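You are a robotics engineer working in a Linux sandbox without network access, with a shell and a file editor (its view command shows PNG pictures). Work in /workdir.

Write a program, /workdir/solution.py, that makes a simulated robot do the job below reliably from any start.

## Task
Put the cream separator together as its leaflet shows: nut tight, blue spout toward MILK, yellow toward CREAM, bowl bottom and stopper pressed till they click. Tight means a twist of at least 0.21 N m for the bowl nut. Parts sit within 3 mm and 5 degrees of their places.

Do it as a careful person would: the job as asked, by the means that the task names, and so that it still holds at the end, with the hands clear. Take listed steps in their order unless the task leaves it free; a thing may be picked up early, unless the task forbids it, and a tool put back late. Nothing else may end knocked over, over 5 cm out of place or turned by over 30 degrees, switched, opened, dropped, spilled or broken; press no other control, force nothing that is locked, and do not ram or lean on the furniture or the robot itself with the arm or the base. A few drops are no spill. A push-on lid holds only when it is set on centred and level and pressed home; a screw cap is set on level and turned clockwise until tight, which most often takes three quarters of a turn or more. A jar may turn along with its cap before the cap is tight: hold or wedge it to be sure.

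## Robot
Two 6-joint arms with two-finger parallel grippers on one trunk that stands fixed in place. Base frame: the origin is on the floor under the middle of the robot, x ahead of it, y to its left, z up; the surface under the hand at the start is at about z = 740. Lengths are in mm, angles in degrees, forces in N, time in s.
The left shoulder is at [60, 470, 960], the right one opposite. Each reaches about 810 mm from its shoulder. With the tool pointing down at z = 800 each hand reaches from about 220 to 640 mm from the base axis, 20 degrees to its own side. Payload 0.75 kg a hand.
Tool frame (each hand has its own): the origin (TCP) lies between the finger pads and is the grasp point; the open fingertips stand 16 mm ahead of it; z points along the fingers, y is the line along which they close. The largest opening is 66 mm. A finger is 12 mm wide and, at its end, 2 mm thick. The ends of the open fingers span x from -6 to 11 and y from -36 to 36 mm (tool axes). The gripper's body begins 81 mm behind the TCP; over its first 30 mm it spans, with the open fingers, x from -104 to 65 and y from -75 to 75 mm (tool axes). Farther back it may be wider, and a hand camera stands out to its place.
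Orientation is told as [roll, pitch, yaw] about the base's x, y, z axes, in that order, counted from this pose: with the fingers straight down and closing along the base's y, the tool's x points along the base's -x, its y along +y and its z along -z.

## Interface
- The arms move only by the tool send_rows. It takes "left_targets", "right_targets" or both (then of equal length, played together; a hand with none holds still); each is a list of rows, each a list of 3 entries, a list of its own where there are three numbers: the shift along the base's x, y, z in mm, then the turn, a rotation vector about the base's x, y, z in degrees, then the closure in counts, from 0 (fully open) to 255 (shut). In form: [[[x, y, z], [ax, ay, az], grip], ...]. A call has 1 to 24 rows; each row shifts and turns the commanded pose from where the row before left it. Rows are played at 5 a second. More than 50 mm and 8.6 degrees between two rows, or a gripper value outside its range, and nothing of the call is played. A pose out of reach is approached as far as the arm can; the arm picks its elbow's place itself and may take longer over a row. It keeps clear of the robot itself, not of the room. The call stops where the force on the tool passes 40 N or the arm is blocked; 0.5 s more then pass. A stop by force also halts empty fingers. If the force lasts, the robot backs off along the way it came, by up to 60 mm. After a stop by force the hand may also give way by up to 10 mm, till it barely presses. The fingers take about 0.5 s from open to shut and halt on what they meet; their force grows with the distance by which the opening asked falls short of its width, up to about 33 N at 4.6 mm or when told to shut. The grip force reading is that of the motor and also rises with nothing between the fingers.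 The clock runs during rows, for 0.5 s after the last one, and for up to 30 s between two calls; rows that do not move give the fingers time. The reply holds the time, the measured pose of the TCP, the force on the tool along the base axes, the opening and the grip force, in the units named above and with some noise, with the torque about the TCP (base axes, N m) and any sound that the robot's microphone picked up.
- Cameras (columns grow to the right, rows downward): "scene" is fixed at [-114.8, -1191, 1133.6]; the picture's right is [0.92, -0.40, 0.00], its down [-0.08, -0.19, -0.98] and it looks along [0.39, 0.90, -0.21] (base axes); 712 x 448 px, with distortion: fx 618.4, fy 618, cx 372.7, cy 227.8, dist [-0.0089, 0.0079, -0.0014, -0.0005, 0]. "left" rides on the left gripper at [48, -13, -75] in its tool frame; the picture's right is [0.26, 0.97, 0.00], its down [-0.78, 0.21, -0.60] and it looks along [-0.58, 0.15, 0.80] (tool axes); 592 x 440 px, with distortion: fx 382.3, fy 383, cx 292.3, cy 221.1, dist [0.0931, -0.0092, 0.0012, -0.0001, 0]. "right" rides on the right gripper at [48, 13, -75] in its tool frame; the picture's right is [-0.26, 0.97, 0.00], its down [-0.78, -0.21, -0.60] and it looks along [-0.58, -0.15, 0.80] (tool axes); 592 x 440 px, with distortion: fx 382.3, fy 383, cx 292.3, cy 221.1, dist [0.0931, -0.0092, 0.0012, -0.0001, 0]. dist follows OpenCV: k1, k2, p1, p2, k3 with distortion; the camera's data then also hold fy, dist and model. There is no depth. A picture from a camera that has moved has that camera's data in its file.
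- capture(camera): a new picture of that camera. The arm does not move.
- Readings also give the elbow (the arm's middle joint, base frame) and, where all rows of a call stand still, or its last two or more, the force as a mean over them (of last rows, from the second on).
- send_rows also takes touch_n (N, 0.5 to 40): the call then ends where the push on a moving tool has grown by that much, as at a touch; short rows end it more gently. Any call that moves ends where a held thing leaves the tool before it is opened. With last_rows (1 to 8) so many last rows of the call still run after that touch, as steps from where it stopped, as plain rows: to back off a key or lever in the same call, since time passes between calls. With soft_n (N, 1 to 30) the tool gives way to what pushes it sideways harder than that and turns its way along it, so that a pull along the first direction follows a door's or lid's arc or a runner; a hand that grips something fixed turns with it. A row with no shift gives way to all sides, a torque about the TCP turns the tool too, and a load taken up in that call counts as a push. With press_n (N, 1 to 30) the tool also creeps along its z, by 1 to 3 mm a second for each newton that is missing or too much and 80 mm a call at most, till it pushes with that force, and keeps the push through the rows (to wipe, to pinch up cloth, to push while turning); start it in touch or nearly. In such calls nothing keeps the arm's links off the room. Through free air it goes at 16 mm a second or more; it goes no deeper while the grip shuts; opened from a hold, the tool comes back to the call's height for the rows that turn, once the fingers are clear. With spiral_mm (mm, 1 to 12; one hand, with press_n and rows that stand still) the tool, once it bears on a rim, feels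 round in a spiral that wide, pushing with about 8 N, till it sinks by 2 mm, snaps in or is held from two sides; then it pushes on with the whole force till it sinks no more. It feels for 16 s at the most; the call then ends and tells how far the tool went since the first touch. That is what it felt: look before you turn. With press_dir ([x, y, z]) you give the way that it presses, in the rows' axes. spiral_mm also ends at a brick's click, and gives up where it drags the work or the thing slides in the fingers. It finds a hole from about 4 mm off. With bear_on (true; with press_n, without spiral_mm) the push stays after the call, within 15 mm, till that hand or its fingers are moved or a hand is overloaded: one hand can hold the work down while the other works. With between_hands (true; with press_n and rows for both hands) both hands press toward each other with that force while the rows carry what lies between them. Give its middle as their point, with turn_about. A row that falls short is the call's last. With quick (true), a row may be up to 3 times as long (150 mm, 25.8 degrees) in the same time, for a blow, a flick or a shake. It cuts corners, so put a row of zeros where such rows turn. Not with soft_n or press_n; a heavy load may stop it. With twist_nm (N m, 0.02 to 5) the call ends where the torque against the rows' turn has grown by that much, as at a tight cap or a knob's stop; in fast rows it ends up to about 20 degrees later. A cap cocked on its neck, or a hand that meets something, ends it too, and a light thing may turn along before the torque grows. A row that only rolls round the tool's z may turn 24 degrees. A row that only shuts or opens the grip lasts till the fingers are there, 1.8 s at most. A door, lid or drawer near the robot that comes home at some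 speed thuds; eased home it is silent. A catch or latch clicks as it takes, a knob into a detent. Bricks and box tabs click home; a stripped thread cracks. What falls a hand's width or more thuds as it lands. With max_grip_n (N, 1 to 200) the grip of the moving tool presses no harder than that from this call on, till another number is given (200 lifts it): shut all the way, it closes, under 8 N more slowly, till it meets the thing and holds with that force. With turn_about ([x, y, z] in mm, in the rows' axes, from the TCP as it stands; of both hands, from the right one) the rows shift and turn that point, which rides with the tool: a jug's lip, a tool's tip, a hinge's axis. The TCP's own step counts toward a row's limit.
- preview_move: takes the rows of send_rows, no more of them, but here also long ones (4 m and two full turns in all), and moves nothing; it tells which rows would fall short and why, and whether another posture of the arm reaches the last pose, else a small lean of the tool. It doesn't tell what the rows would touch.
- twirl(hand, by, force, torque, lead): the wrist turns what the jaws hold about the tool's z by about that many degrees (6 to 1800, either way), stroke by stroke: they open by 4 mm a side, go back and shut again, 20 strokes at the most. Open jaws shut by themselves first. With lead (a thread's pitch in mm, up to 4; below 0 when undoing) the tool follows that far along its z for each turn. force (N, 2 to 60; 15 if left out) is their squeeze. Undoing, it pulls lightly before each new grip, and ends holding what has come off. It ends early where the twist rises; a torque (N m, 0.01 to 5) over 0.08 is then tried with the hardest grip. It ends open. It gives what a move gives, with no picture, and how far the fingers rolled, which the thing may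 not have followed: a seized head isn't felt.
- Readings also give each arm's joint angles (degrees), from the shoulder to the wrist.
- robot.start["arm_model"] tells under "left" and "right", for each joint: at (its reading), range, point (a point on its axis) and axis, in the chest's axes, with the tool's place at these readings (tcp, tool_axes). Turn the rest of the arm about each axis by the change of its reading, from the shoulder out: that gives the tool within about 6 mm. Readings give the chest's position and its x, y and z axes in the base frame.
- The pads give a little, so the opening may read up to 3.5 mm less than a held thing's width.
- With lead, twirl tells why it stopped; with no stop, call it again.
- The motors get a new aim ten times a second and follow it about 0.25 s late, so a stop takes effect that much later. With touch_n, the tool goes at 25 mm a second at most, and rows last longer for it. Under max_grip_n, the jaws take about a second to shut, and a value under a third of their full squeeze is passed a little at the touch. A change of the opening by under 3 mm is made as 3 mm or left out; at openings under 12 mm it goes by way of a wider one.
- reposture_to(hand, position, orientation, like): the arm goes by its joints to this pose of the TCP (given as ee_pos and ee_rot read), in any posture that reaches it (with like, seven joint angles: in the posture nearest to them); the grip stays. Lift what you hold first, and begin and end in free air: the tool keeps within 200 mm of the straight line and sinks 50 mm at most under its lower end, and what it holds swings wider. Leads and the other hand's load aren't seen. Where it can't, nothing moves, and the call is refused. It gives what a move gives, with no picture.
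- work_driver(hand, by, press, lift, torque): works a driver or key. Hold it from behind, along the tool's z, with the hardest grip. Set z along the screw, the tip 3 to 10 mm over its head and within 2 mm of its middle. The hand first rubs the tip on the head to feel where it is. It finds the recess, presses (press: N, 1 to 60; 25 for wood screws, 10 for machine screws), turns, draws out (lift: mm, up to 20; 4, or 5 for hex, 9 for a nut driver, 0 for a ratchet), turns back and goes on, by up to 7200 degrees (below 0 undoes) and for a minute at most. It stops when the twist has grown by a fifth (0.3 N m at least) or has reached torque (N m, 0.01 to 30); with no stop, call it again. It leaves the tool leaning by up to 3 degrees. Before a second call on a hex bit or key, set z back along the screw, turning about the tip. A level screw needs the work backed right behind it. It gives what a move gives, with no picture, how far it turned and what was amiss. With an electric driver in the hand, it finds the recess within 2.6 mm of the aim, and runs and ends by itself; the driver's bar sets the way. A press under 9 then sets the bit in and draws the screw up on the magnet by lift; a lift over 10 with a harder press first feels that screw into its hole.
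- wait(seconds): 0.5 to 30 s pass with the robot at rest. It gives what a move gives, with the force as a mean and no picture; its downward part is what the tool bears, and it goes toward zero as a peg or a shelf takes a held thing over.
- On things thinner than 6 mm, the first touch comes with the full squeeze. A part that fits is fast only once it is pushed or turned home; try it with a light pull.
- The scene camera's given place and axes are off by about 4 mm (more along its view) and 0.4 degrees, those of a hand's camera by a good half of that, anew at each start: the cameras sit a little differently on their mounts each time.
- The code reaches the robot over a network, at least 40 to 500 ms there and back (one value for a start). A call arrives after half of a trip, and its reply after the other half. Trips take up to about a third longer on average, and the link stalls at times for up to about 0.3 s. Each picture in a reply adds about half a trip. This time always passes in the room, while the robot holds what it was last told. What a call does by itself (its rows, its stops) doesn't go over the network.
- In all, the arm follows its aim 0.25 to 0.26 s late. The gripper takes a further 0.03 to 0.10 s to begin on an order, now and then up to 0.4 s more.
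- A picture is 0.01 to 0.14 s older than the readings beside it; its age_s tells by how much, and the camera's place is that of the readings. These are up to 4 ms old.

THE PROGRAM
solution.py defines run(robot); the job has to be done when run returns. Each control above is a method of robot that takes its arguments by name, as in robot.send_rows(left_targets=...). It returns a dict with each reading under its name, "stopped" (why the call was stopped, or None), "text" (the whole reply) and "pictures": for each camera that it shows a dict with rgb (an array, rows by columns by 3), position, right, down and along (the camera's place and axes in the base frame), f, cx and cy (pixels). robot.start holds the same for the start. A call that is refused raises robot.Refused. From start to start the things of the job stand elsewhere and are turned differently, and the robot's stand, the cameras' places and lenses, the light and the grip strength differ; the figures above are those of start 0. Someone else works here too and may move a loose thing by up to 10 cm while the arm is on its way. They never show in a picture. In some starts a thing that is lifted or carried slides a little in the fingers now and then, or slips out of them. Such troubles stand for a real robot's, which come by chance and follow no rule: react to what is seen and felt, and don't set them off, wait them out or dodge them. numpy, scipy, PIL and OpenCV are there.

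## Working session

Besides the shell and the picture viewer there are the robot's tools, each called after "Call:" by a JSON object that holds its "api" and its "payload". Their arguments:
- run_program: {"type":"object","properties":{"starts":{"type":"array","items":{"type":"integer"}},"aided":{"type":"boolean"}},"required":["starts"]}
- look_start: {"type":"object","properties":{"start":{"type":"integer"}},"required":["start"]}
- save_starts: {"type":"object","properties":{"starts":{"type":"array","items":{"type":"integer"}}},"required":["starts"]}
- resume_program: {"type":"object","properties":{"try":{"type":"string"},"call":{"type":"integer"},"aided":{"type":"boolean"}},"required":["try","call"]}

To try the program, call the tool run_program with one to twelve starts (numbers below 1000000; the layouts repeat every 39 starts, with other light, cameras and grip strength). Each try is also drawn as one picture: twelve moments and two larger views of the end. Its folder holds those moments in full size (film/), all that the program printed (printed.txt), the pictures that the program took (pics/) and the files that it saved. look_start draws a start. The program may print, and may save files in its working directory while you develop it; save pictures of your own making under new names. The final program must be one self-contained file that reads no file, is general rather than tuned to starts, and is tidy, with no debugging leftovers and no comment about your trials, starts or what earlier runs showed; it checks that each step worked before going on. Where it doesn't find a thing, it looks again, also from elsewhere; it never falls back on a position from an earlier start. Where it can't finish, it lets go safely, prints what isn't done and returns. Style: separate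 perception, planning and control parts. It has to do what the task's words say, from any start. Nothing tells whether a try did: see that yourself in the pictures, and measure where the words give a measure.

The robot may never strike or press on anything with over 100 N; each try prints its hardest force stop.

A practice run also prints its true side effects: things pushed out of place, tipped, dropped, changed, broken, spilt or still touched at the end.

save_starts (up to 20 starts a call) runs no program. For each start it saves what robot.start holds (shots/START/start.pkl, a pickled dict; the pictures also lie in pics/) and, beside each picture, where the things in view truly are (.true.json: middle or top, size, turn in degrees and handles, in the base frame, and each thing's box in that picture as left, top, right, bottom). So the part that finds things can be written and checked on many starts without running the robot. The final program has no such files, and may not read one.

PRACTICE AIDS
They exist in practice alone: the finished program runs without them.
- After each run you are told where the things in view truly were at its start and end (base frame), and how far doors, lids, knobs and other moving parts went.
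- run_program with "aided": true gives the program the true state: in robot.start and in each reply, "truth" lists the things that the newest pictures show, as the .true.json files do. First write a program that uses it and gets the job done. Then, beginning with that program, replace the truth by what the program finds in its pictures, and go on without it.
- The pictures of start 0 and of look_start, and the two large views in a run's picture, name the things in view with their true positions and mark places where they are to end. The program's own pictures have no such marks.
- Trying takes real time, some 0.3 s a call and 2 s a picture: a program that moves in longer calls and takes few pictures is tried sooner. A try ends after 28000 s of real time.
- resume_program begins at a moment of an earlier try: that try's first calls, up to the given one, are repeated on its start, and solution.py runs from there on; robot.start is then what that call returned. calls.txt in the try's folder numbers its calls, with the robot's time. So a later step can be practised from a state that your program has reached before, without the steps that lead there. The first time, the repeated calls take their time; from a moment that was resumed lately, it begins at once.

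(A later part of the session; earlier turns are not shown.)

```bash
cd /workdir && ls && ls src dev && wc -l src/* && cat dev/build.sh && cat dev/full.py && cat dev/harness.py
```

```text
__pycache__
dev
pics
runs
shots
solution.py
src
start0
dev:
ba.py
ba7.pkl
base0.py
build.sh
e1.py
e10.py
e11.py
e12.py
e13.py
e14.py
e2.py
e3.py
e4.py
e5.py
e6.py
e7.py
e8.py
e9.py
e9b.py
e9c.py
ed.py
err.py
err2.py
err3.py
fing.py
fing2.py
fr.py
full.py
geo.py
harness.py
kin.py
lay.py
lay2.py
lib.py
ns.py
ov.py
prof.py
rect.py
rows.pkl
rows2.pkl
rz.py
sheet.py
show.py
t1.py
t10.py
t11.py
t12.py
t13.py
t14.py
t15.py
t16.py
t17.py
t18.py
t19.py
t2.py
t20.py
t21.py
t22.py
t23.py
t24.py
t25.py
t26.py
t3.py
t4.py
t5.py
t6.py
t7.py
t8.py
t9.py
top.py
tr.py

src:
10_geometry.py
15_shapes.py
20_pictures.py
25_scene.py
30_planning.py
35_job.py
50_control.py
60_skills.py
   242 src/10_geometry.py
   137 src/15_shapes.py
   237 src/20_pictures.py
   376 src/25_scene.py
   434 src/30_planning.py
    65 src/35_job.py
   203 src/50_control.py
   623 src/60_skills.py
  2317 total
#!/bin/bash
# build.sh [dev run file]
cd /workdir
if [ -z "$1" ]; then cat src/*.py | grep -v '^ *note(' > solution.py; else cat src/*.py dev/harness.py $1 > solution.py; fi
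python -m py_compile solution.py



import pickle, time, os, traceback
np.set_printoptions(precision=2,suppress=True,linewidth=220)
class DEV: n=0; calls=0; link=None; log=[]; t0=time.time(); quiet=False
def dev_draw(p,items,s=1):
    im=cv2.resize(p.rgb.astype(np.uint8),None,fx=s,fy=s,interpolation=cv2.INTER_CUBIC)
    for shape,at in items:
        X,_,_=p.contour(shape,at,4,())
        for u,v in (p.pixels(apply(at,X))+.5)*s-.5: cv2.circle(im,(int(round(u)),int(round(v))),0,(0,255,255),-1)
    return im[::-1,::-1]
def note(what,draw=None,**k):
    out=[]
    for a,v in k.items():
        if isinstance(v,np.ndarray) and v.shape==(6,) and not a.startswith('q'): v=v/[1,1,1,DEG,DEG,DEG]
        if isinstance(v,np.ndarray) and a.startswith('q'): v=v/DEG
        out.append(f'{a}={v:.2f}' if isinstance(v,(float,np.floating)) else f'{a}={v}')
    if draw:
        cv2.imwrite(f'n{DEV.calls:04d}_{what.replace(" ","_")}.jpg',dev_draw(*draw)[:,:,::-1])
    line=f'[{DEV.calls}] {what} '+' '.join(out)
    open('notes.txt','a').write(line+'\n')
_call=Link.call
def _logged(self,control,**a):
    r=_call(self,control,**a); DEV.calls+=1
    keep={k:v for k,v in r.items() if k not in('pictures','truth')}
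    if control=='capture': keep['pic']=r['pictures'][a['camera']]; keep['state']={k:v for k,v in self.readings.items() if k not in('pictures','truth')}
    pickle.dump((DEV.calls,control,a,keep),open('calls.pkl','ab'))
    odd={k:v for k,v in r.items() if not k.startswith(('left_','right_','chest','right joints','left joints','stops so far','stopped in')) and k not in('text','time_s','pictures','truth') and v}
    if odd: note('reply',**{k.replace(' ','_'):v for k,v in odd.items()})
    return r
Link.call=_logged
class _P(pickle.Pickler):
    def persistent_id(s,o):
        if isinstance(o,type) and globals().get(o.__name__) is o: return ('g',o.__name__)
        if isinstance(o,Shape):
            for k,v in SHAPES.items():
                if v is o: return ('s',k)
        if isinstance(o,Link): return ('l',)
        if isinstance(o,Picture): return ('p',o.camera.model.shoulder[1]>0,o.rgb.astype(np.uint8),o.q,o.opening)
class _U(pickle.Unpickler):
    def persistent_load(s,i):
        if i[0]=='p':
            p=Picture(None,*i[2:]); s.pics.append((p,'left' if i[1] else 'right')); return p
        return globals()[i[1]] if i[0]=='g' else SHAPES[i[1]] if i[0]=='s' else s.link
def save(w,name):
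    _P(open(f'ck_{name}.pkl','wb')).dump((w,DEV.calls)); note('checkpoint '+name,call=DEV.calls,t=time.time()-DEV.t0)
def restore(path,robot=None):
    u=_U(open(path,'rb')); u.link=robot and Link(robot); u.pics=[]
    w,DEV.calls=u.load()
    for p,h in u.pics: p.camera=w.cameras[h]
    return w

_do=Assembler.do
def _do2(self,step):
    save(self,f'step{STEPS.index(step)}'); note('==== '+step.name); _do(self,step)
Assembler.do=_do2
def go_on(robot,run,k):
    import glob
    w=restore(glob.glob(f'/workdir/runs/{run}*')[0]+f'/ck_step{k}.pkl',robot)
    try:
        for step in STEPS[k:]: w.do(step)
    except Trouble as t: print(t)
    w.stand_back()
```

```bash
cd /workdir && cat src/10_geometry.py src/15_shapes.py
```

```text
import itertools
from dataclasses import dataclass, field
from functools import cache, cached_property

import cv2
import numpy as np
from scipy import fft, ndimage, special
from scipy.sparse.csgraph import dijkstra
from scipy.spatial.transform import Rotation

DEG = np.pi / 180
UP = np.array([0.0, 0.0, 1.0])
TABLE = 740.0
HANDS = ("right", "left")


class Trouble(Exception):
    """A step did not work out; the text says what was seen or felt."""


# ======================================================================================
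# Geometry: poses are 4 x 4 matrices in mm, angles are radians
# ======================================================================================

def unit(v):
    return v / np.maximum(np.linalg.norm(v, axis=-1, keepdims=True), 1e-12)


def turn(axis, angle):
    """Rotation about coordinate axis 0, 1 or 2; the angle may be an array."""
    angle = np.asarray(angle, float)
    i, j = (axis + 1) % 3, (axis + 2) % 3
    m = np.zeros(angle.shape + (4, 4))
    m[..., axis, axis] = m[..., 3, 3] = 1
    m[..., i, i] = m[..., j, j] = np.cos(angle)
    m[..., j, i] = np.sin(angle)
    m[..., i, j] = -m[..., j, i]
    return m


def pose(position=(0, 0, 0), rotation=None):
    m = np.eye(4)
    m[:3, 3] = position
    if rotation is not None:
        m[:3, :3] = rotation[:3, :3]
    return m


def shift(x=0.0, y=0.0, z=0.0):
    return pose((x, y, z))


def from_rotvec(v):
    return Rotation.from_rotvec(v).as_matrix()


def to_rotvec(m):
    return Rotation.from_matrix(m[..., :3, :3]).as_rotvec()


def small_pose(twist):
    return pose(twist[:3], from_rotvec(twist[3:]))


def inverse(m):
    return np.linalg.inv(m)


def apply(m, points):
    return points @ np.swapaxes(m[..., :3, :3], -1, -2) + (m[:3, 3] if m.ndim == 2 else m[..., None, :3, 3])


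def nudged(m, twist):
    """The pose shifted, and turned about its own origin, along the outer axes; the twist may be a stack."""
    twist = np.asarray(twist, float)
    moved = np.tile(m, twist.shape[:-1] + (1, 1))
    moved[..., :3, :3] = from_rotvec(twist[..., 3:]) @ m[:3, :3]
    moved[..., :3, 3] += twist[..., :3]
    return moved


def twist_grid(x=0, y=0, z=0, about_x=0, about_y=0, about_z=0):
    """All twists that combine the given values."""
    return np.stack(np.meshgrid(x, y, z, about_x, about_y, about_z), axis=-1).reshape(-1, 6).astype(float)


def spread(across, up, tilt, spin=0.001):
    """The size of a twist's six parts, from mm and degrees."""
    return np.array([across, across, up, tilt * DEG, tilt * DEG, spin * DEG])


def steps(reach, step):
    return np.arange(-round(reach / step), round(reach / step) + 1) * step


def difference(a, b):
    """The twist that nudges b onto a."""
    return np.r_[a[:3, 3] - b[:3, 3], to_rotvec(a[:3, :3] @ b[:3, :3].T)]


def aimed(m, axis):
    """The pose turned the shortest way so that its z lies along the axis."""
    normal = np.cross(m[:3, 2], axis)
    angle = np.arctan2(np.linalg.norm(normal), m[:3, 2] @ axis)
    return nudged(m, np.r_[0, 0, 0, unit(normal) * angle])


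def lean(m):
    return np.arccos(np.clip(m[2, 2], -1, 1))


def heading(v):
    return np.arctan2(v[1], v[0])


def wrap(angle):
    return (angle + np.pi) % (2 * np.pi) - np.pi


def orthonormal(m):
    u, _, v = np.linalg.svd(m)
    return u @ v


def pointing_down(yaw=0.0, tilt=0.0):
    """A hand that faces along yaw, with its fingers tilted from straight down towards that side."""
    return turn(2, yaw) @ turn(1, np.pi - tilt)


# ======================================================================================
# Arm model
# ======================================================================================

FINGERTIPS = shift(4.0, 0.0, 16.0)


class ArmModel:
    """Kinematics of one arm: as its motors read it, and corrected by what its camera has seen.

    The hand frame has the tool's axes and its origin midway between the fingertips' ends. The errors are:
    shift (3) and tilt (2) of the arm's foot, joint zeros (6), sag of three joints, and the hand's seat (6).
    """

    SPREAD = np.r_[8, 8, 6, np.array([0.6, 0.6, 0.7, 1, 1, 2.5, 2.5, 2.5, 0.3, 0.3, 0.3]) * DEG,
                   0.7, 0.7, 0.7, np.full(3, 0.3 * DEG)]
    SAGGING = [1, 2, 4]

    def __init__(self, description, chest):
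        points = np.array(description["point"]) + chest
        upper = points[3] - points[1]
        self.shoulder = points[1]
        self.upper = np.linalg.norm(upper)
        self.fore = np.linalg.norm(points[5] - points[3])
        self.tool = np.linalg.norm(description["tcp"] + chest - points[5])
        ahead = unit((points[5] - points[1]) * [1, 1, 0])
        self.crank = np.arctan2(upper @ ahead, upper[2]) - description["at"][1] * DEG
        self.limits = np.delete(np.array(description["range"]), 2, axis=0) * DEG
        self.errors = np.zeros(len(self.SPREAD))

    def frames(self, q):
        """The frames of the six joints and of the tool, as read."""
        waist = pose(self.shoulder) @ turn(2, q[..., 0])
        shoulder = waist @ turn(1, q[..., 1])
        upper = shift(self.upper * np.sin(self.crank), 0, self.upper * np.cos(self.crank))
        elbow = shoulder @ upper @ turn(1, q[..., 2])
        forearm = elbow @ shift(z=self.fore) @ turn(2, q[..., 3])
        wrist = forearm @ turn(1, q[..., 4])
        flange = wrist @ turn(2, q[..., 5])
        return waist, shoulder, elbow, forearm, wrist, flange, flange @ shift(z=self.tool)

    def read_pose(self, q):
        return self.frames(q)[-1]

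    def read_joints(self, tool):
        """Joint angles for tool poses, with the elbow up and the wrist bent down; NaN out of reach."""
        wrist = tool[..., :3, 3] - self.tool * tool[..., :3, 2] - self.shoulder
        out, span = np.hypot(wrist[..., 0], wrist[..., 1]), np.linalg.norm(wrist, axis=-1)
        slope = np.arctan2(out, wrist[..., 2])
        with np.errstate(invalid="ignore"):
            upper = slope - np.arccos((span ** 2 + self.upper ** 2 - self.fore ** 2) / (2 * span * self.upper))
            fore = slope + np.arccos((span ** 2 + self.fore ** 2 - self.upper ** 2) / (2 * span * self.fore))
        waist = np.arctan2(wrist[..., 1], wrist[..., 0])
        m = turn(1, -fore) @ turn(2, -waist) @ tool
        return np.stack([waist, upper - self.crank, fore - upper + self.crank,
                         np.arctan2(m[..., 1, 2], m[..., 0, 2]), np.arccos(np.clip(m[..., 2, 2], -1, 1)),
                         np.arctan2(m[..., 2, 1], -m[..., 2, 0])], axis=-1)

    def loads(self, q):
        """Gravity's torque on shoulder, elbow and wrist, each as a share of about its largest."""
        upper, fore = np.sin(q[..., 1] + self.crank), q[..., 1] + q[..., 2]
        hand = np.sin(fore) * np.cos(q[..., 4]) + np.cos(fore) * np.sin(q[..., 4]) * np.cos(q[..., 3])
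        return np.stack([upper + 0.65 * np.sin(fore) + 0.15 * hand, np.sin(fore) + 0.25 * hand, hand], axis=-1)

    def _slack(self, q):
        slack = np.zeros(q.shape) + self.errors[5:11]
        slack[..., self.SAGGING] += self.errors[11:14] * self.loads(q)
        return slack

    def _ends(self):
        foot = pose(self.shoulder) @ small_pose(np.r_[self.errors[:5], 0]) @ pose(-self.shoulder)
        return foot, FINGERTIPS @ small_pose(self.errors[14:])

    def hand_pose(self, q):
        """Where the hand truly is at these readings."""
        foot, seat = self._ends()
        return foot @ self.read_pose(q + self._slack(q)) @ seat

    def joints(self, hand):
        """The readings at which the hand is truly at these poses."""
        foot, seat = self._ends()
        q = self.read_joints(inverse(foot) @ hand @ inverse(seat))
        return q - self._slack(q)

    def joint_twists(self, q):
        """Per joint: the motion of the point at the base frame's origin, and the turn, per radian."""
        frames = self.frames(q)
        axes = np.stack([f[..., :3, k] for f, k in zip(frames, (2, 1, 1, 2, 1, 2))], axis=-2)
        points = np.stack([f[..., :3, 3] for f in frames[:6]], axis=-2)
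        return np.concatenate([np.cross(points, axes), axes], axis=-1)

    def jacobian(self, q, point):
        twists = self.joint_twists(q)
        return np.c_[twists[:, :3] + np.cross(twists[:, 3:], point), twists[:, 3:]].T

    def error_twists(self, q):
        """The same for each of the model's errors, for a stack of postures."""
        joints, hand = self.joint_twists(q + self._slack(q)), self.hand_pose(q)
        twists = np.zeros((len(q), len(self.errors), 6))
        twists[:, :3, :3] = np.eye(3)
        twists[:, 3:5] = np.c_[np.cross(self.shoulder, np.eye(3)[:2]), np.eye(3)[:2]]
        twists[:, 5:11] = joints
        twists[:, 11:14] = joints[:, self.SAGGING] * self.loads(q)[..., None]
        axes = np.swapaxes(hand[:, :3, :3], 1, 2)
        twists[:, 14:17, :3] = axes
        twists[:, 17:] = np.concatenate([np.cross(hand[:, None, :3, 3], axes), axes], axis=-1)
        return twists

    def room(self, q):
        """The least angle left to a joint's end, to the stretched elbow or to the straight wrist."""
        low, high = self.limits.T.copy()
        low[2], low[4] = self.crank + 8 * DEG, 8 * DEG
        return np.nan_to_num(np.minimum(q - low, high - q).min(axis=-1), nan=-1.0)


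# ======================================================================================
# The parts' shapes
# ======================================================================================

def top_edges(block):
    """The two long edges and the outer end of a block's top."""
    x0, x1, y0, y1, _, top0, top1 = block
    corners = [(x0, y0, top0), (x1, y0, top1), (x1, y1, top1), (x0, y1, top0)]
    return list(zip(corners, corners[1:]))


class Shape:
    """A body of revolution about z, with blocks that stand out from it.

    The outline runs (radius, height) up the inside and down the outside. Soft corners show no edge in a picture.
    A block is (from x, to x, from y, to y, bottom, top at the first x, top at the second x).
    """

    def __init__(self, outline=(), soft=(), blocks=(), edges=()):
        self.outline = np.array(list(outline) + list(outline[:1]), float).reshape(-1, 2)
        self.rims = [corner for corner in outline if corner[0] > 0 and corner not in soft]
        self.blocks = list(blocks)
        self.edges = np.array(list(edges) + [e for block in blocks for e in top_edges(block)], float)
        self.radius = max([r for r, _ in outline] + [np.hypot(b[1], b[3]) for b in blocks], default=0.0)
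        self.height = max([z for _, z in outline] + [b[5] for b in blocks], default=0.0)

    def hides(self, points, eye):
        """Whether the round body lies between each point and the eye."""
        ray = unit(eye - points)
        start, run = self.outline[:-1], np.diff(self.outline, axis=0)
        flat = run[:, 1] == 0
        aa, ab, bb = ((u[:, :2] * v[:, :2]).sum(1, keepdims=True)
                      for u, v in ((ray, ray), (ray, points), (points, points)))
        slope = run[:, 0] / np.where(flat, 1, run[:, 1])
        radius, growth = start[:, 0] + slope * (points[:, 2:] - start[:, 1]), slope * ray[:, 2:]
        a, b, c = aa - growth ** 2, ab - radius * growth, bb - radius ** 2
        with np.errstate(all="ignore"):
            t = (start[:, 1] - points[:, 2:]) / ray[:, 2:]
            share = (np.sqrt(aa * t * t + 2 * ab * t + bb) - start[:, 0]) / run[:, 0]
            hit = flat & (t > 0.6) & (share > 0) & (share < 1)
            root = np.sqrt(b * b - a * c)
            for t in ((root - b) / a, (-root - b) / a):
                share = (points[:, 2:] + t * ray[:, 2:] - start[:, 1]) / run[:, 1]
                hit |= ~flat & (t > 0.6) & (share > 0) & (share < 1) & (root > 0.5 * np.abs(a))
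        return hit.any(axis=1)

    def contour(self, eye, step, rims=True, edges=True):
        """Points and directions, about a step apart, of the edges that show from the eye."""
        points, directions, lines = [np.zeros((0, 3))], [np.zeros((0, 3))], list(self.edges) if edges else []
        if rims:
            for r, z in self.rims:
                angles = np.linspace(0, 2 * np.pi, max(12, int(2 * np.pi * r / step)), endpoint=False)
                points.append(np.c_[r * np.cos(angles), r * np.sin(angles), np.full(len(angles), z)])
                directions.append(np.c_[-np.sin(angles), np.cos(angles), 0 * angles])
            for (r0, z0), (r1, z1) in zip(self.outline, self.outline[1:]):
                if z0 - z1 > 2:
                    grazing = (r0 + (r1 - r0) * (eye[2] - z0) / (z1 - z0)) / max(np.hypot(*eye[:2]), 1e-6)
                    if abs(grazing) < 1:
                        lines += [apply(turn(2, heading(eye) + side * np.arccos(grazing)),
                                        np.array([[r0, 0, z0], [r1, 0, z1]])) for side in (-1, 1)]
        for a, b in lines:
            count = max(2, int(np.linalg.norm(b - a) / step))
            points.append(a + (np.arange(count)[:, None] + 0.5) / count * (b - a))
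            directions.append(np.tile(unit(b - a), (count, 1)))
        points, directions = np.vstack(points), np.vstack(directions)
        seen = ~self.hides(points, eye)
        return points[seen], directions[seen]

    def distance(self, points):
        """How far points are from the body; below zero inside it."""
        nearest = np.full(points.shape[:-1], np.inf)
        if len(self.outline):
            place = np.stack([np.hypot(points[..., 0], points[..., 1]), points[..., 2] + self.MARGIN])
            cells = np.clip(np.rint(place / self.CELL).astype(int).T, 0, np.array(self._field.shape) - 1).T
            nearest = self._field[cells[0], cells[1]] + np.abs(place - cells * self.CELL).max(axis=0)
        for x0, x1, y0, y1, bottom, *tops in self.blocks:
            corners = np.array([[x0, y0, bottom], [x1, y1, max(tops)]])
            beyond = np.maximum(corners.min(axis=0) - points, points - corners.max(axis=0))
            nearest = np.minimum(nearest, np.linalg.norm(np.maximum(beyond, 0), axis=-1)
                                 + np.minimum(beyond.max(axis=-1), 0))
        return nearest

    CELL, MARGIN = 0.25, 40.0

    @cached_property
    def _field(self):
        solid = np.zeros((int((self.radius + self.MARGIN) / self.CELL),
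                          int((self.height + 2 * self.MARGIN) / self.CELL)), np.uint8)
        cv2.fillPoly(solid, [np.rint((self.outline[:, ::-1] + [self.MARGIN, 0]) / self.CELL).astype(np.int32)], 1)
        return self.CELL * (ndimage.distance_transform_edt(1 - solid) - ndimage.distance_transform_edt(solid))


def spout_shape(height):
    return Shape([(51.5, height - 11), (45.8, height - 11), (45.8, height), (49.1, height), (50.1, height - 7),
                  (54.9, height - 7), (54.9, 0), (51.5, 0)],
                 blocks=[(55, 102, -11, 11, height - 35, height - 15, height - 20)])


SHAPES = {
    "base": Shape([(0, 83), (3, 83), (5.7, 78.8), (5.7, 68.9), (11.9, 68.9), (11.9, 66), (48, 66), (50.1, 61.7),
                   (50.1, 57.9), (55.9, 57.9), (55.9, 51.9), (49.9, 51.9), (49.9, 8), (59.9, 8), (59.9, 0), (0, 0)],
                  soft=[(50.1, 61.7)], blocks=[(60, 78, -12, 12, 0, 6, 6), (-60, -78, -12, 12, 0, 6, 6)]),
    "bottom": Shape([(0, 92), (4.9, 92), (5.8, 89), (5.8, 76.2), (8, 76.2), (9.9, 72), (9.9, 35), (13.5, 35),
                     (13.5, 19), (35.8, 19), (37.7, 16), (37.7, 8), (43, 8), (43, 0), (0, 0)]),
    "ring": Shape([(38.3, 0), (38.3, 4.8), (43.4, 4.8), (43.4, 0)]),
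    "disc": Shape([(10.4, 14), (10.4, 22), (13.5, 22), (13.5, 14), (17, 14), (32.9, 0), (30.8, 0)]),
    "hood": Shape([(10.6, 57), (10.6, 65), (18, 65), (18, 54.3), (41.9, 33.9), (41.9, 0), (38.6, 0), (38.6, 31)]),
    "nut": Shape([(6.1, 0), (6.1, 14), (15.8, 14), (15.8, 0)]),
    "blue": spout_shape(65),
    "yellow": spout_shape(53),
    "chamber": Shape([(4.7, 0), (4.7, 12.9), (25.4, 12.9), (25.4, 39), (27.1, 39), (28.5, 12.9), (55, 12.9), (55, 0)]),
    "float": Shape([(0, 24), (5.9, 24), (5.9, 9.7), (22, 9.7), (22, 0), (0, 0)]),
    "can": Shape([(6.4, 0), (6.4, 26.5), (8.9, 29.8), (11, 29.8), (11, 15.8), (39.9, 15.8), (62.4, 41), (62.4, 78),
                  (64.9, 78), (64.9, 42.9), (42.6, 15.4), (34.1, 11), (34.1, 0)],
                 soft=[(62.4, 41), (64.9, 42.9), (42.6, 15.4)]),
    "stopper": Shape([(0, 88), (7.8, 88), (9.2, 86.5), (9.2, 68), (4, 68), (4, 19), (10.7, 19), (10.7, 15.7),
                      (6, 15.7), (6, 3), (4.5, 0), (0, 0)], soft=[(9.2, 86.5), (6, 3)]),
    "holder": Shape([(6.6, 0), (6.6, 22), (24, 22), (24, 0)]),
    "leaflet": Shape(blocks=[(15 * k, 195, -215, 215, 0, 30 * k + 25, 30 * k + 25) for k in range(9)]),
    "rest": Shape([(0, 8), (60, 8), (60, 0), (0, 0)]),
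}


def finger_shape(opening):
    """The fingers' edges that stand out against the background, in the hand frame."""
    edges = np.array([[(5.4, 2.9, -1.5), (11.8, 15.9, -32.7)], [(2.9, 0, 0), (-4.1, -0.1, -0.3)],
                      [(-5.7, 0.2, -3), (-24.5, 5.4, -55)]]) + [0, opening / 2, 0]
    return Shape(edges=[edge * [1, side, 1] for side in (-1, 1) for edge in edges])


def finger_corners(opening):
    """For each finger, the corners of its tip and of its root, in the hand frame."""
    tip = [(-4.6, 0, 0), (4.6, 0, 0), (4.6, 2, 0), (-4.6, 2, 0)]
    root = [(-26.7, 6, -61), (18.6, 0, -66), (18.6, 29.8, -66), (-26.7, 25, -61)]
    return np.array([(np.array([tip, root]) + [0, opening / 2, 0]) * [1, side, 1] for side in (-1, 1)])
```

```bash
cd /workdir && cat src/20_pictures.py src/35_job.py src/50_control.py
```

```text
# ======================================================================================
# Perception: one picture
# ======================================================================================

def camera_pose(data):
    return pose(data["position"], orthonormal(np.array([data["right"], data["down"], data["along"]]).T))


def sample(image, pixels):
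    """The image's values at places between its pixels."""
    flat = np.nan_to_num(pixels.reshape(-1, 2)).astype(np.float32)
    sheet = np.resize(flat, (len(flat) // 1024 + 1, 1024, 2))
    values = cv2.remap(image, sheet, None, cv2.INTER_LINEAR, borderMode=cv2.BORDER_CONSTANT)
    return values.reshape(-1, *image.shape[2:])[:len(flat)].reshape(*pixels.shape[:-1], *image.shape[2:])


def grain(tone, usable, blur):
    """Per pixel: how clear an edge is there, up to 1, times the cosine and sine of twice its normal's angle."""
    dx, dy = cv2.Sobel(tone, -1, 1, 0) / 8, cv2.Sobel(tone, -1, 0, 1) / 8
    tensor = np.dstack([(dx * dx - dy * dy).sum(2), 2 * (dx * dy).sum(2)])
    tensor *= (usable / (np.linalg.norm(tensor, axis=2) + 25))[..., None]
    return cv2.GaussianBlur(tensor, (0, 0), blur)


class Camera:
    """A hand camera: its lens, its place as the robot tells it, and its true place in the hand frame."""

    def __init__(self, model, data, tool):
        self.model = model
        self.focal, self.centre = np.array([data["f"], data["fy"]]), np.array([data["cx"], data["cy"]])
        self.distortion = data["dist"]
        self.told = inverse(tool) @ camera_pose(data)
        self.mount = inverse(FINGERTIPS) @ self.told

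    def pixels(self, points):
        """Where points of the camera's frame show in the picture."""
        k1, k2, p1, p2, _ = self.distortion
        depth = np.maximum(points[..., 2], 1.0)
        x, y = points[..., 0] / depth, points[..., 1] / depth
        r = np.minimum(x * x + y * y, 3)
        k = 1 + k1 * r + k2 * r * r
        return np.stack([x * k + 2 * p1 * x * y + p2 * (r + 2 * x * x),
                         y * k + 2 * p2 * x * y + p1 * (r + 2 * y * y)], axis=-1) * self.focal + self.centre

    def find_mount(self, pictures):
        """Sets the camera's place by the fingers, in the mean of pictures that were taken with one opening."""
        mean = Picture(self, np.mean([p.rgb for p in pictures], axis=0), pictures[0].q, None)
        hand, fingers = self.model.hand_pose(mean.q), finger_shape(pictures[0].opening)
        found = mean.fit(fingers, hand, spread(3, 3, 0.3, 0.3), twist_grid(*[steps(13, 1)] * 3))
        if found is None or found.support < 0.5:
            raise Trouble("a hand camera doesn't show its fingers")
        self.mount = inverse(found.relative)


@dataclass
class Sighting:
    """A shape's pose as one picture shows it, with the weight of that along the base frame's axes."""
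    camera: Camera
    q: np.ndarray
    relative: np.ndarray
    weight: np.ndarray
    support: float
    share: float
    colour: np.ndarray = None

    @property
    def in_hand(self):
        return self.camera.mount @ self.relative

    @property
    def pose(self):
        return self.camera.model.hand_pose(self.q) @ self.in_hand


class Picture:
    def __init__(self, camera, rgb, q, opening):
        self.camera, self.rgb, self.q, self.opening = camera, rgb.astype(np.float32), q, opening
        self.tone = cv2.GaussianBlur(16 * np.sqrt(self.rgb + 8), (0, 0), 0.7)

    @classmethod
    def read(cls, camera, data, opening):
        q = camera.model.read_joints(camera_pose(data) @ inverse(camera.told))
        return cls(camera, data["rgb"], q, opening)

    @property
    def eye(self):
        return self.camera.model.hand_pose(self.q) @ self.camera.mount

    @cached_property
    def usable(self):
        """1 where neither the fingers nor the picture's border are."""
        mask = np.ones(self.rgb.shape[:2], np.uint8)
        if self.opening is not None:
            for tip, root in apply(inverse(self.camera.mount), finger_corners(self.opening)):
                corners = np.concatenate([tip + (root - tip) * s for s in np.linspace(0, 1, 12)])
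                pixels = self.camera.pixels(corners[corners[:, 2] > 8])
                cv2.fillConvexPoly(mask, cv2.convexHull(np.rint(pixels).astype(np.int32)), 0)
        return cv2.erode(mask, np.ones((7, 7)), borderValue=0).astype(np.float32)

    @cached_property
    def grain(self):
        return grain(self.tone, self.usable, 1.2)

    def pixels(self, points):
        return self.camera.pixels(apply(inverse(self.eye), points))

    def shows(self, points, others=()):
        """Which points are in the picture and not behind a finger or one of the other things."""
        eye = self.eye[:3, 3]
        seen = sample(self.usable, self.pixels(points)) > 0.5
        for other in others:
            if seen.any():
                local = inverse(other.pose)
                seen[seen] = ~other.shape.hides(apply(local, points[seen]), apply(local, eye))
        return seen

    def _trace(self, points, directions, relative):
        """Pixels and edge normals of a contour, for one or many poses in the camera's frame."""
        pixels = self.camera.pixels(apply(relative, points))
        along = unit(self.camera.pixels(apply(relative, points + 0.2 * directions)) - pixels)
        return pixels, along[..., ::-1] * [1, -1]

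    def agreement(self, points, directions, poses):
        """For each pose, how well the picture's edges run along the contour."""
        if len(poses) > 500:
            return np.concatenate([self.agreement(points, directions, half) for half in np.array_split(poses, 2)])
        pixels, normals = self._trace(points, directions, inverse(self.eye) @ poses)
        field = sample(self.grain, pixels)
        x, y = normals[..., 0], normals[..., 1]
        return (field[..., 0] * (x * x - y * y) + field[..., 1] * 2 * x * y).mean(axis=-1)

    def _edges(self, pixels, normals, window):
        """The offset along each normal, and the clearness, of the best edge within the window."""
        offsets = np.arange(-window - 1, window + 1.01, 0.5)
        line, along = pixels[:, None] + offsets[:, None] * normals[:, None], normals[:, None, ::-1] * [1, -1]
        left, middle, right = (sample(self.tone, line + k * along) for k in (-1, 0, 1))
        profile = (left + middle + right) / 3
        slope = np.linalg.norm(profile[:, 2:] - profile[:, :-2], axis=2)
        before, here, after = slope[:, :-2], slope[:, 1:-1], slope[:, 2:]
        sideways = np.linalg.norm(right - left, axis=2)[:, 2:-2] / 2
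        clear = ((here >= after) & (here > before)) * here ** 2 / (here ** 2 + 4 * sideways ** 2 + 36)
        best = np.arange(len(pixels)), (clear * np.exp(-2 * (offsets[2:-2] / window) ** 2)).argmax(axis=1)
        peak = 0.25 * (before - after)[best] / np.minimum((before - 2 * here + after)[best], -1e-6)
        return offsets[2:-2][best[1]] + np.clip(peak, -0.5, 0.5), clear[best]

    def contour(self, shape, at, spacing, others=None, **which):
        """The shape's contour with points some pixels apart, and the share of it that the picture shows."""
        eye = apply(inverse(at), self.eye[:3, 3])
        step = spacing * np.linalg.norm(eye - [0, 0, shape.height / 2]) / self.camera.focal[0]
        points, directions = shape.contour(eye, step, **which)
        seen = self.shows(apply(at, points), others or ())
        if others is None:
            return points, directions, seen.mean()
        return points[seen], directions[seen], seen.mean()

    def fit(self, shape, guess, spread, tries=None, others=(), **which):
        """Lays a shape's contour on the picture's edges, from the best of the tried twists of the guess.

        The spread says how far the truth may be from that. Returns None where too little is in view.
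        """
        if tries is not None:
            points, directions, _ = self.contour(shape, guess, 9, **which)
            poses = nudged(guess, tries)
            guess = poses[self.agreement(points, directions, poses).argmax()]
        at, eye = guess, self.eye
        prior = np.diag(1 / np.square(spread))
        for windows in ((4, 4, 3), (3, 2.5, 2.5)):
            points, directions, share = self.contour(shape, at, 3, others, **which)
            if len(points) < 12:
                return None
            for window in windows:
                relative = inverse(eye) @ at
                pixels, normals = self._trace(points, directions, relative)
                offsets, clear = self._edges(pixels, normals, window)
                seen = apply(relative, points)
                scaled = normals * self.camera.focal / seen[:, 2:]
                push = np.c_[scaled, -(scaled * seen[:, :2]).sum(1) / seen[:, 2]] @ eye[:3, :3].T
                rows = np.c_[push, np.cross(points @ at[:3, :3].T, push)]
                trust = clear / (1 + (offsets / (0.22 * window)) ** 2)
                weight = rows.T @ (trust[:, None] * rows)
                pull = rows.T @ (trust * offsets) - prior @ difference(at, guess)
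                at = nudged(at, np.linalg.solve(weight + prior, pull))
        support = float(np.mean(clear / (1 + (offsets / 0.9) ** 4)))
        return Sighting(self.camera, self.q, inverse(eye) @ at, weight, support, share)

    def turned_to_fit(self, shape, at):
        """The pose, turned a little about its axis to where the shape's blocks show; None if they don't."""
        points, directions, _ = self.contour(shape, at, 3, (), rims=False)
        if len(points) < 20:
            return None
        poses = at @ turn(2, steps(20, 0.5) * DEG)
        scores = self.agreement(points, directions, poses)
        return poses[scores.argmax()] if scores.max() > np.median(scores) + 0.22 else None

    def colour(self, points, others=()):
        """The median colour at those of the points that the picture shows, or None."""
        points = points[self.shows(points, others)]
        return np.median(sample(self.rgb, self.pixels(points)), axis=0) if len(points) > 2 else None


class Plan:
    """A picture redrawn as its camera would see it if it looked straight down: level circles are round in it."""

    SIZE = 448

    def __init__(self, picture):
        eye = picture.eye
        self.eye, self.height = eye[:3, 3], eye[2, 3] - TABLE
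        self.cell = self.height / 260
        middle = self.eye[:2] + eye[:2, 2] * self.height / max(-eye[2, 2], 0.5)
        self.corner = middle - self.cell * self.SIZE / 2
        self.cells = np.dstack(np.meshgrid(*[np.arange(self.SIZE)] * 2)).astype(np.float32)
        self.pixels = picture.pixels(np.dstack([self.corner + self.cell * self.cells, np.full([self.SIZE] * 2, TABLE)]))
        field = grain(sample(picture.tone, self.pixels), sample(picture.usable, self.pixels), 0.8)
        across, down = np.meshgrid(*[2 * np.pi * fft.fftfreq(self.SIZE)] * 2)
        self.wave = np.hypot(across, down).astype(np.float32)
        self.spectrum = (fft.fft2(field[..., 0] + 1j * field[..., 1])
                         * np.exp(-2j * np.arctan2(down, across))).astype(np.complex64)

    def at_height(self, image, z):
        """An image of the plan, sampled where the points at height z above the table's cells show."""
        eye, scale = (self.eye[:2] - self.corner) / self.cell, self.height / (self.height - z)
        return sample(image, eye + (self.cells - eye) * scale)

    def circle(self, radius, z):
        """For each cell: how well the edges run along a circle at that height above it."""
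        phase = np.arange(0, 4.5, 0.002) * radius * self.height / (self.height - z) / self.cell
        kernel = special.jv(2, phase).astype(np.float32)[np.rint(self.wave / 0.002).astype(int)]
        return self.at_height(np.ascontiguousarray(-fft.ifft2(self.spectrum * kernel).real), z)

    def peaks(self, score, least, count):
        """The places of a score's highest peaks."""
        rows, columns = np.nonzero((score == cv2.dilate(score, np.ones((15, 15)))) & (score > least))
        best = np.argsort(-score[rows, columns])[:count]
        return self.corner + self.cell * np.c_[columns, rows][best]


# ======================================================================================
# Planning: the leaflet's steps
# ======================================================================================

@dataclass(frozen=True)
class Step:
    """A part, the kind that it fits onto, and the heights of its foot above the table.

    It begins to fit closely at entry and is home at seat. It falls the last drop, or is screwed down the last thread.
    With play, it can stand off the middle of its seat.
    """
    name: str
    kind: str
    onto: str
    seat: float
    entry: float
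    drop: float = 0.0
    thread: float = 0.0
    clicks: bool = False
    play: bool = False


STEPS = (
    Step("bowl bottom", "bottom", "base", 69, 83, clicks=True),
    Step("rubber ring", "ring", "bottom", 77, 89, drop=10.5),
    Step("first steel disc", "disc", "bottom", 90, 133),
    Step("second steel disc", "disc", "bottom", 98, 133),
    Step("third steel disc", "disc", "bottom", 106, 133),
    Step("brass disc", "disc", "bottom", 114, 133),
    Step("bowl hood", "hood", "bottom", 82, 90),
    Step("bowl nut", "nut", "bottom", 147, 161, thread=10.4),
    Step("blue spout", "blue", "base", 58, 67, play=True),
    Step("yellow spout", "yellow", "blue", 116, 123, play=True),
    Step("float chamber", "chamber", "yellow", 162, 169, play=True),
    Step("float", "float", "chamber", 175, 201, play=True),
    Step("milk can", "can", "chamber", 188, 201, play=True),
    Step("stopper", "stopper", "can", 203, 218, clicks=True),
)


def seat_of(step, base, milk):
    """The pose of a step's part at home on the base, whose label points to MILK along the heading milk."""
    return pose(base.place + step.seat * UP, turn(2, milk + np.pi * (step.kind == "yellow")))


def goal_of(step, base, milk):
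    """Where the hand has to bring a step's part."""
    top = max([base.shape.height] + [other.seat + SHAPES[other.kind].height for other in STEPS[:STEPS.index(step)]])
    short = step.drop + step.thread
    return Goal(shift(z=short) @ seat_of(step, base, milk), top + 14 - step.seat - short, 60 * DEG * bool(step.thread))


def is_down(thing, seat):
    """Whether a part rests level at the height of its seat. The slim stopper's height shows only roughly."""
    off = thing.place - seat[:3, 3]
    return (np.hypot(*off[:2]) < 4.5 and abs(off[2]) < (7 if thing.kind == "stopper" else 2)
            and lean(thing.pose) < 3.5 * DEG)


def misfit(thing, seat):
    """How far a part stands off the middle, or its nozzle off its way, as a share of what is allowed."""
    off = difference(thing.pose, seat)
    return max(np.hypot(*off[:2]) / 3, abs(off[5]) / (5 * DEG) * bool(thing.shape.blocks))


# ======================================================================================
# Control: one arm
# ======================================================================================

class Stopped(Trouble):
    """The robot ended a move early."""


class Link:
    """The line to the robot; keeps the newest readings."""

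    def __init__(self, robot):
        self.robot = robot
        self.readings = robot.start
        self.heard = []

    @property
    def clicked(self):
        return any("click" in sound or "snap" in sound for sound in self.heard)

    def call(self, control, **arguments):
        try:
            reply = getattr(self.robot, control)(**arguments)
        except self.robot.Refused as refusal:
            raise Trouble(f"the robot refused {control}: {refusal}") from refusal
        if "time_s" in reply:
            self.readings = reply
        if reply.get("heard"):
            self.heard.append(str(reply["heard"]))
        return reply


class Arm:
    """Moves one hand to true poses.

    A joint sags under the arm's weight, and it only starts once its command leads it by its friction band. The
    arm keeps count of each joint's command, adds sag and band to it, and learns from where the joints come to rest.
    """

    SAG = np.array([0.73, 0.4, 0.2]) * DEG
    BAND = np.array([0.11, 0.2, 0.45, 0.18, 0.24, 0.12]) * DEG
    STICKING = np.array([0.1, 0.15, 0.13, 0.15, 0.15, 0.15]) * DEG
    STILL = np.array([0.025, 0.03, 0.04, 0.07, 0.06, 0.15]) * DEG
    STIFFNESS = np.array([60.0, 350, 260, 80, 75, 20])
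    FULL_OPENING = 66.0

    def __init__(self, link, side):
        start = link.robot.start
        self.link, self.side = link, side
        self.model = ArmModel(start["arm_model"][side], np.array(start["chest position"]))
        self.grip = 0
        self.q = self._read_joints()
        self.bias = np.zeros(6)
        self.trust = np.zeros(6)
        self.sent = self.q + self._rest(self.q)

    def reading(self, name):
        return self.link.readings[f"{self.side}_{name}"]

    def read_pose(self):
        rotation = Rotation.from_euler("xyz", self.reading("ee_rot"), degrees=True).as_matrix()
        return pose(self.reading("ee_pos"), rotation) @ pointing_down()

    def _read_joints(self):
        return self.model.read_joints(self.read_pose())

    @property
    def pose(self):
        return self.model.hand_pose(self.q)

    @property
    def opening(self):
        return self.reading("opening")

    @property
    def force(self):
        return np.array(self.reading("ft_force"))

    @property
    def twist(self):
        """The torque against turning clockwise about the fingers' direction."""
        return -np.array(self.reading("wrist_torque")) @ self.read_pose()[:3, 2]

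    def refresh(self):
        self.q = self._read_joints()

    def _rest(self, q):
        """The command's lead that just holds the joints where they are."""
        lead = self.bias.copy()
        lead[self.model.SAGGING] -= self.SAG * self.model.loads(q)
        return lead

    def _band(self, q):
        return self.BAND + np.eye(6)[1] * 0.5 * DEG * abs(self.model.loads(q)[0])

    @property
    def slack(self):
        """The part of the command's lead that friction and contacts take up."""
        return wrap(self.sent - self.q - self._rest(self.q))

    def _rows(self, commands):
        """Rows that take the command from where it stands through these joint angles."""
        tools = self.model.read_pose(np.vstack([self.sent, commands]))
        rows = []
        for before, after in zip(tools, tools[1:]):
            step = difference(after, before) / [1, 1, 1, DEG, DEG, DEG]
            count = int(max(np.linalg.norm(step[:3]) / 48, np.linalg.norm(step[3:]) / 8.3)) + 1
            rows += [[(step[:3] / count).tolist(), (step[3:] / count).tolist(), self.grip]] * count
        return rows

    def command(self, commands, **options):
        """Plays joint commands as they are."""
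        rows = self._rows(commands)
        for first in range(0, len(rows), 24):
            reply = self.link.call("send_rows", **{self.side + "_targets": rows[first:first + 24]}, **options)
            stop = reply["stopped"] or next((str(reply[key]) for key in reply if "out of reach" in key), None)
            if stop:
                self.lose_count()
                raise Stopped(f"the {self.side} arm: {stop}")
        self.refresh()
        self.sent = commands[-1]

    def lose_count(self):
        """After a stop, or a move that the robot made by itself, the command's place is not known."""
        self.refresh()
        self.bias, self.trust = np.zeros(6), np.zeros(6)
        self.sent = self.q + self._rest(self.q)

    def follow(self, path, free=True, **options):
        """Runs through joint angles. With free, nothing but friction is taken to hold the joints back."""
        if np.isnan(path).any():
            raise Trouble(f"the {self.side} arm can't reach there")
        self.refresh()
        slack, mark = self.slack, self.q.copy()
        way, since, commands = np.zeros(6), self.q.copy(), []
        for q in path:
            moves = np.abs(q - mark) > self.STILL
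            new_way = np.where(moves, np.sign(q - mark), way)
            since = np.where(new_way != way, mark, since)
            way, mark = new_way, np.where(moves, q, mark)
            band, long = self._band(mark), np.clip(np.abs(mark - since) / (3 * DEG), 0, 1)
            pushing = way * np.clip(way * slack, band * (0.8 + 0.2 * long), band + self.STICKING * (1 - long))
            slack = np.where(moves, pushing, slack)
            commands.append(mark + self._rest(mark) + slack)
        self.command(np.array(commands), **options)
        if free:
            sliding = way * (self.q - since) > 0.25 * DEG
            self.trust = np.where(sliding, np.minimum(self.trust + 1, 3), self.trust)
            self.bias += sliding * (self.slack - way * self._band(self.q)) / np.maximum(self.trust, 1)

    @staticmethod
    def _shares(count):
        """Shares of a way in even steps that shorten at the end."""
        steps = np.r_[np.ones(count - 1), 0.65, 0.35] if count > 1 else np.ones(1)
        return np.cumsum(steps) / steps.sum()

    def line(self, goal, step=25.0, free=True):
        """A straight move of the hand."""
        self.refresh()
        start = self.pose
        way = difference(goal, start)
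        count = int(max(np.linalg.norm(way[:3]) / step, np.linalg.norm(way[3:]) / (5 * DEG))) + 1
        path = self.model.joints(np.array([nudged(start, way * s) for s in self._shares(count)]))
        self.follow(path, free)

    def settle(self, goal, point=(0, 0, 0), across=0.8, up=1.0):
        """A straight move, repeated until a point of the hand frame is within the tolerances of its goal."""
        point = np.asarray(point, float)
        for done in range(5):
            self.line(goal)
            miss = (apply(self.pose, point) - apply(goal, point)) / (1 + 0.15 * done)
            askew = np.linalg.norm(difference(self.pose, goal)[3:])
            if np.hypot(*miss[:2]) < across and abs(miss[2]) < up and askew < 0.8 * DEG:
                break

    def push(self, force, point):
        """Leans with this force on a point of the hand frame: each joint's command leads by what that takes."""
        self.refresh()
        torques = self.model.jacobian(self.q, apply(self.pose, point))[:3].T @ force / 1000
        lead = torques / self.STIFFNESS
        self.command([self.q + self._rest(self.q) + lead + np.clip(lead, -self._band(self.q), self._band(self.q))])

    def relax(self):
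        self.push(np.zeros(3), np.zeros(3))

    def swing(self, postures):
        """A move through postures, straight in joint space from each to the next."""
        self.refresh()
        path, last = [], self.q
        for q in postures:
            way = difference(self.model.read_pose(q), self.model.read_pose(last))
            count = int(max(np.linalg.norm(way[:3]) / 32, np.linalg.norm(way[3:]) / (6.5 * DEG),
                            np.abs(q - last).max() / (7 * DEG))) + 1
            path += [last + (q - last) * s for s in self._shares(count)]
            last = q
        self.follow(path)

    def set_opening(self, opening):
        self.refresh()
        self.grip = int(np.clip(round(255 * (1 - opening / self.FULL_OPENING)), 0, 255))
        self.command(np.array([self.sent]))
```

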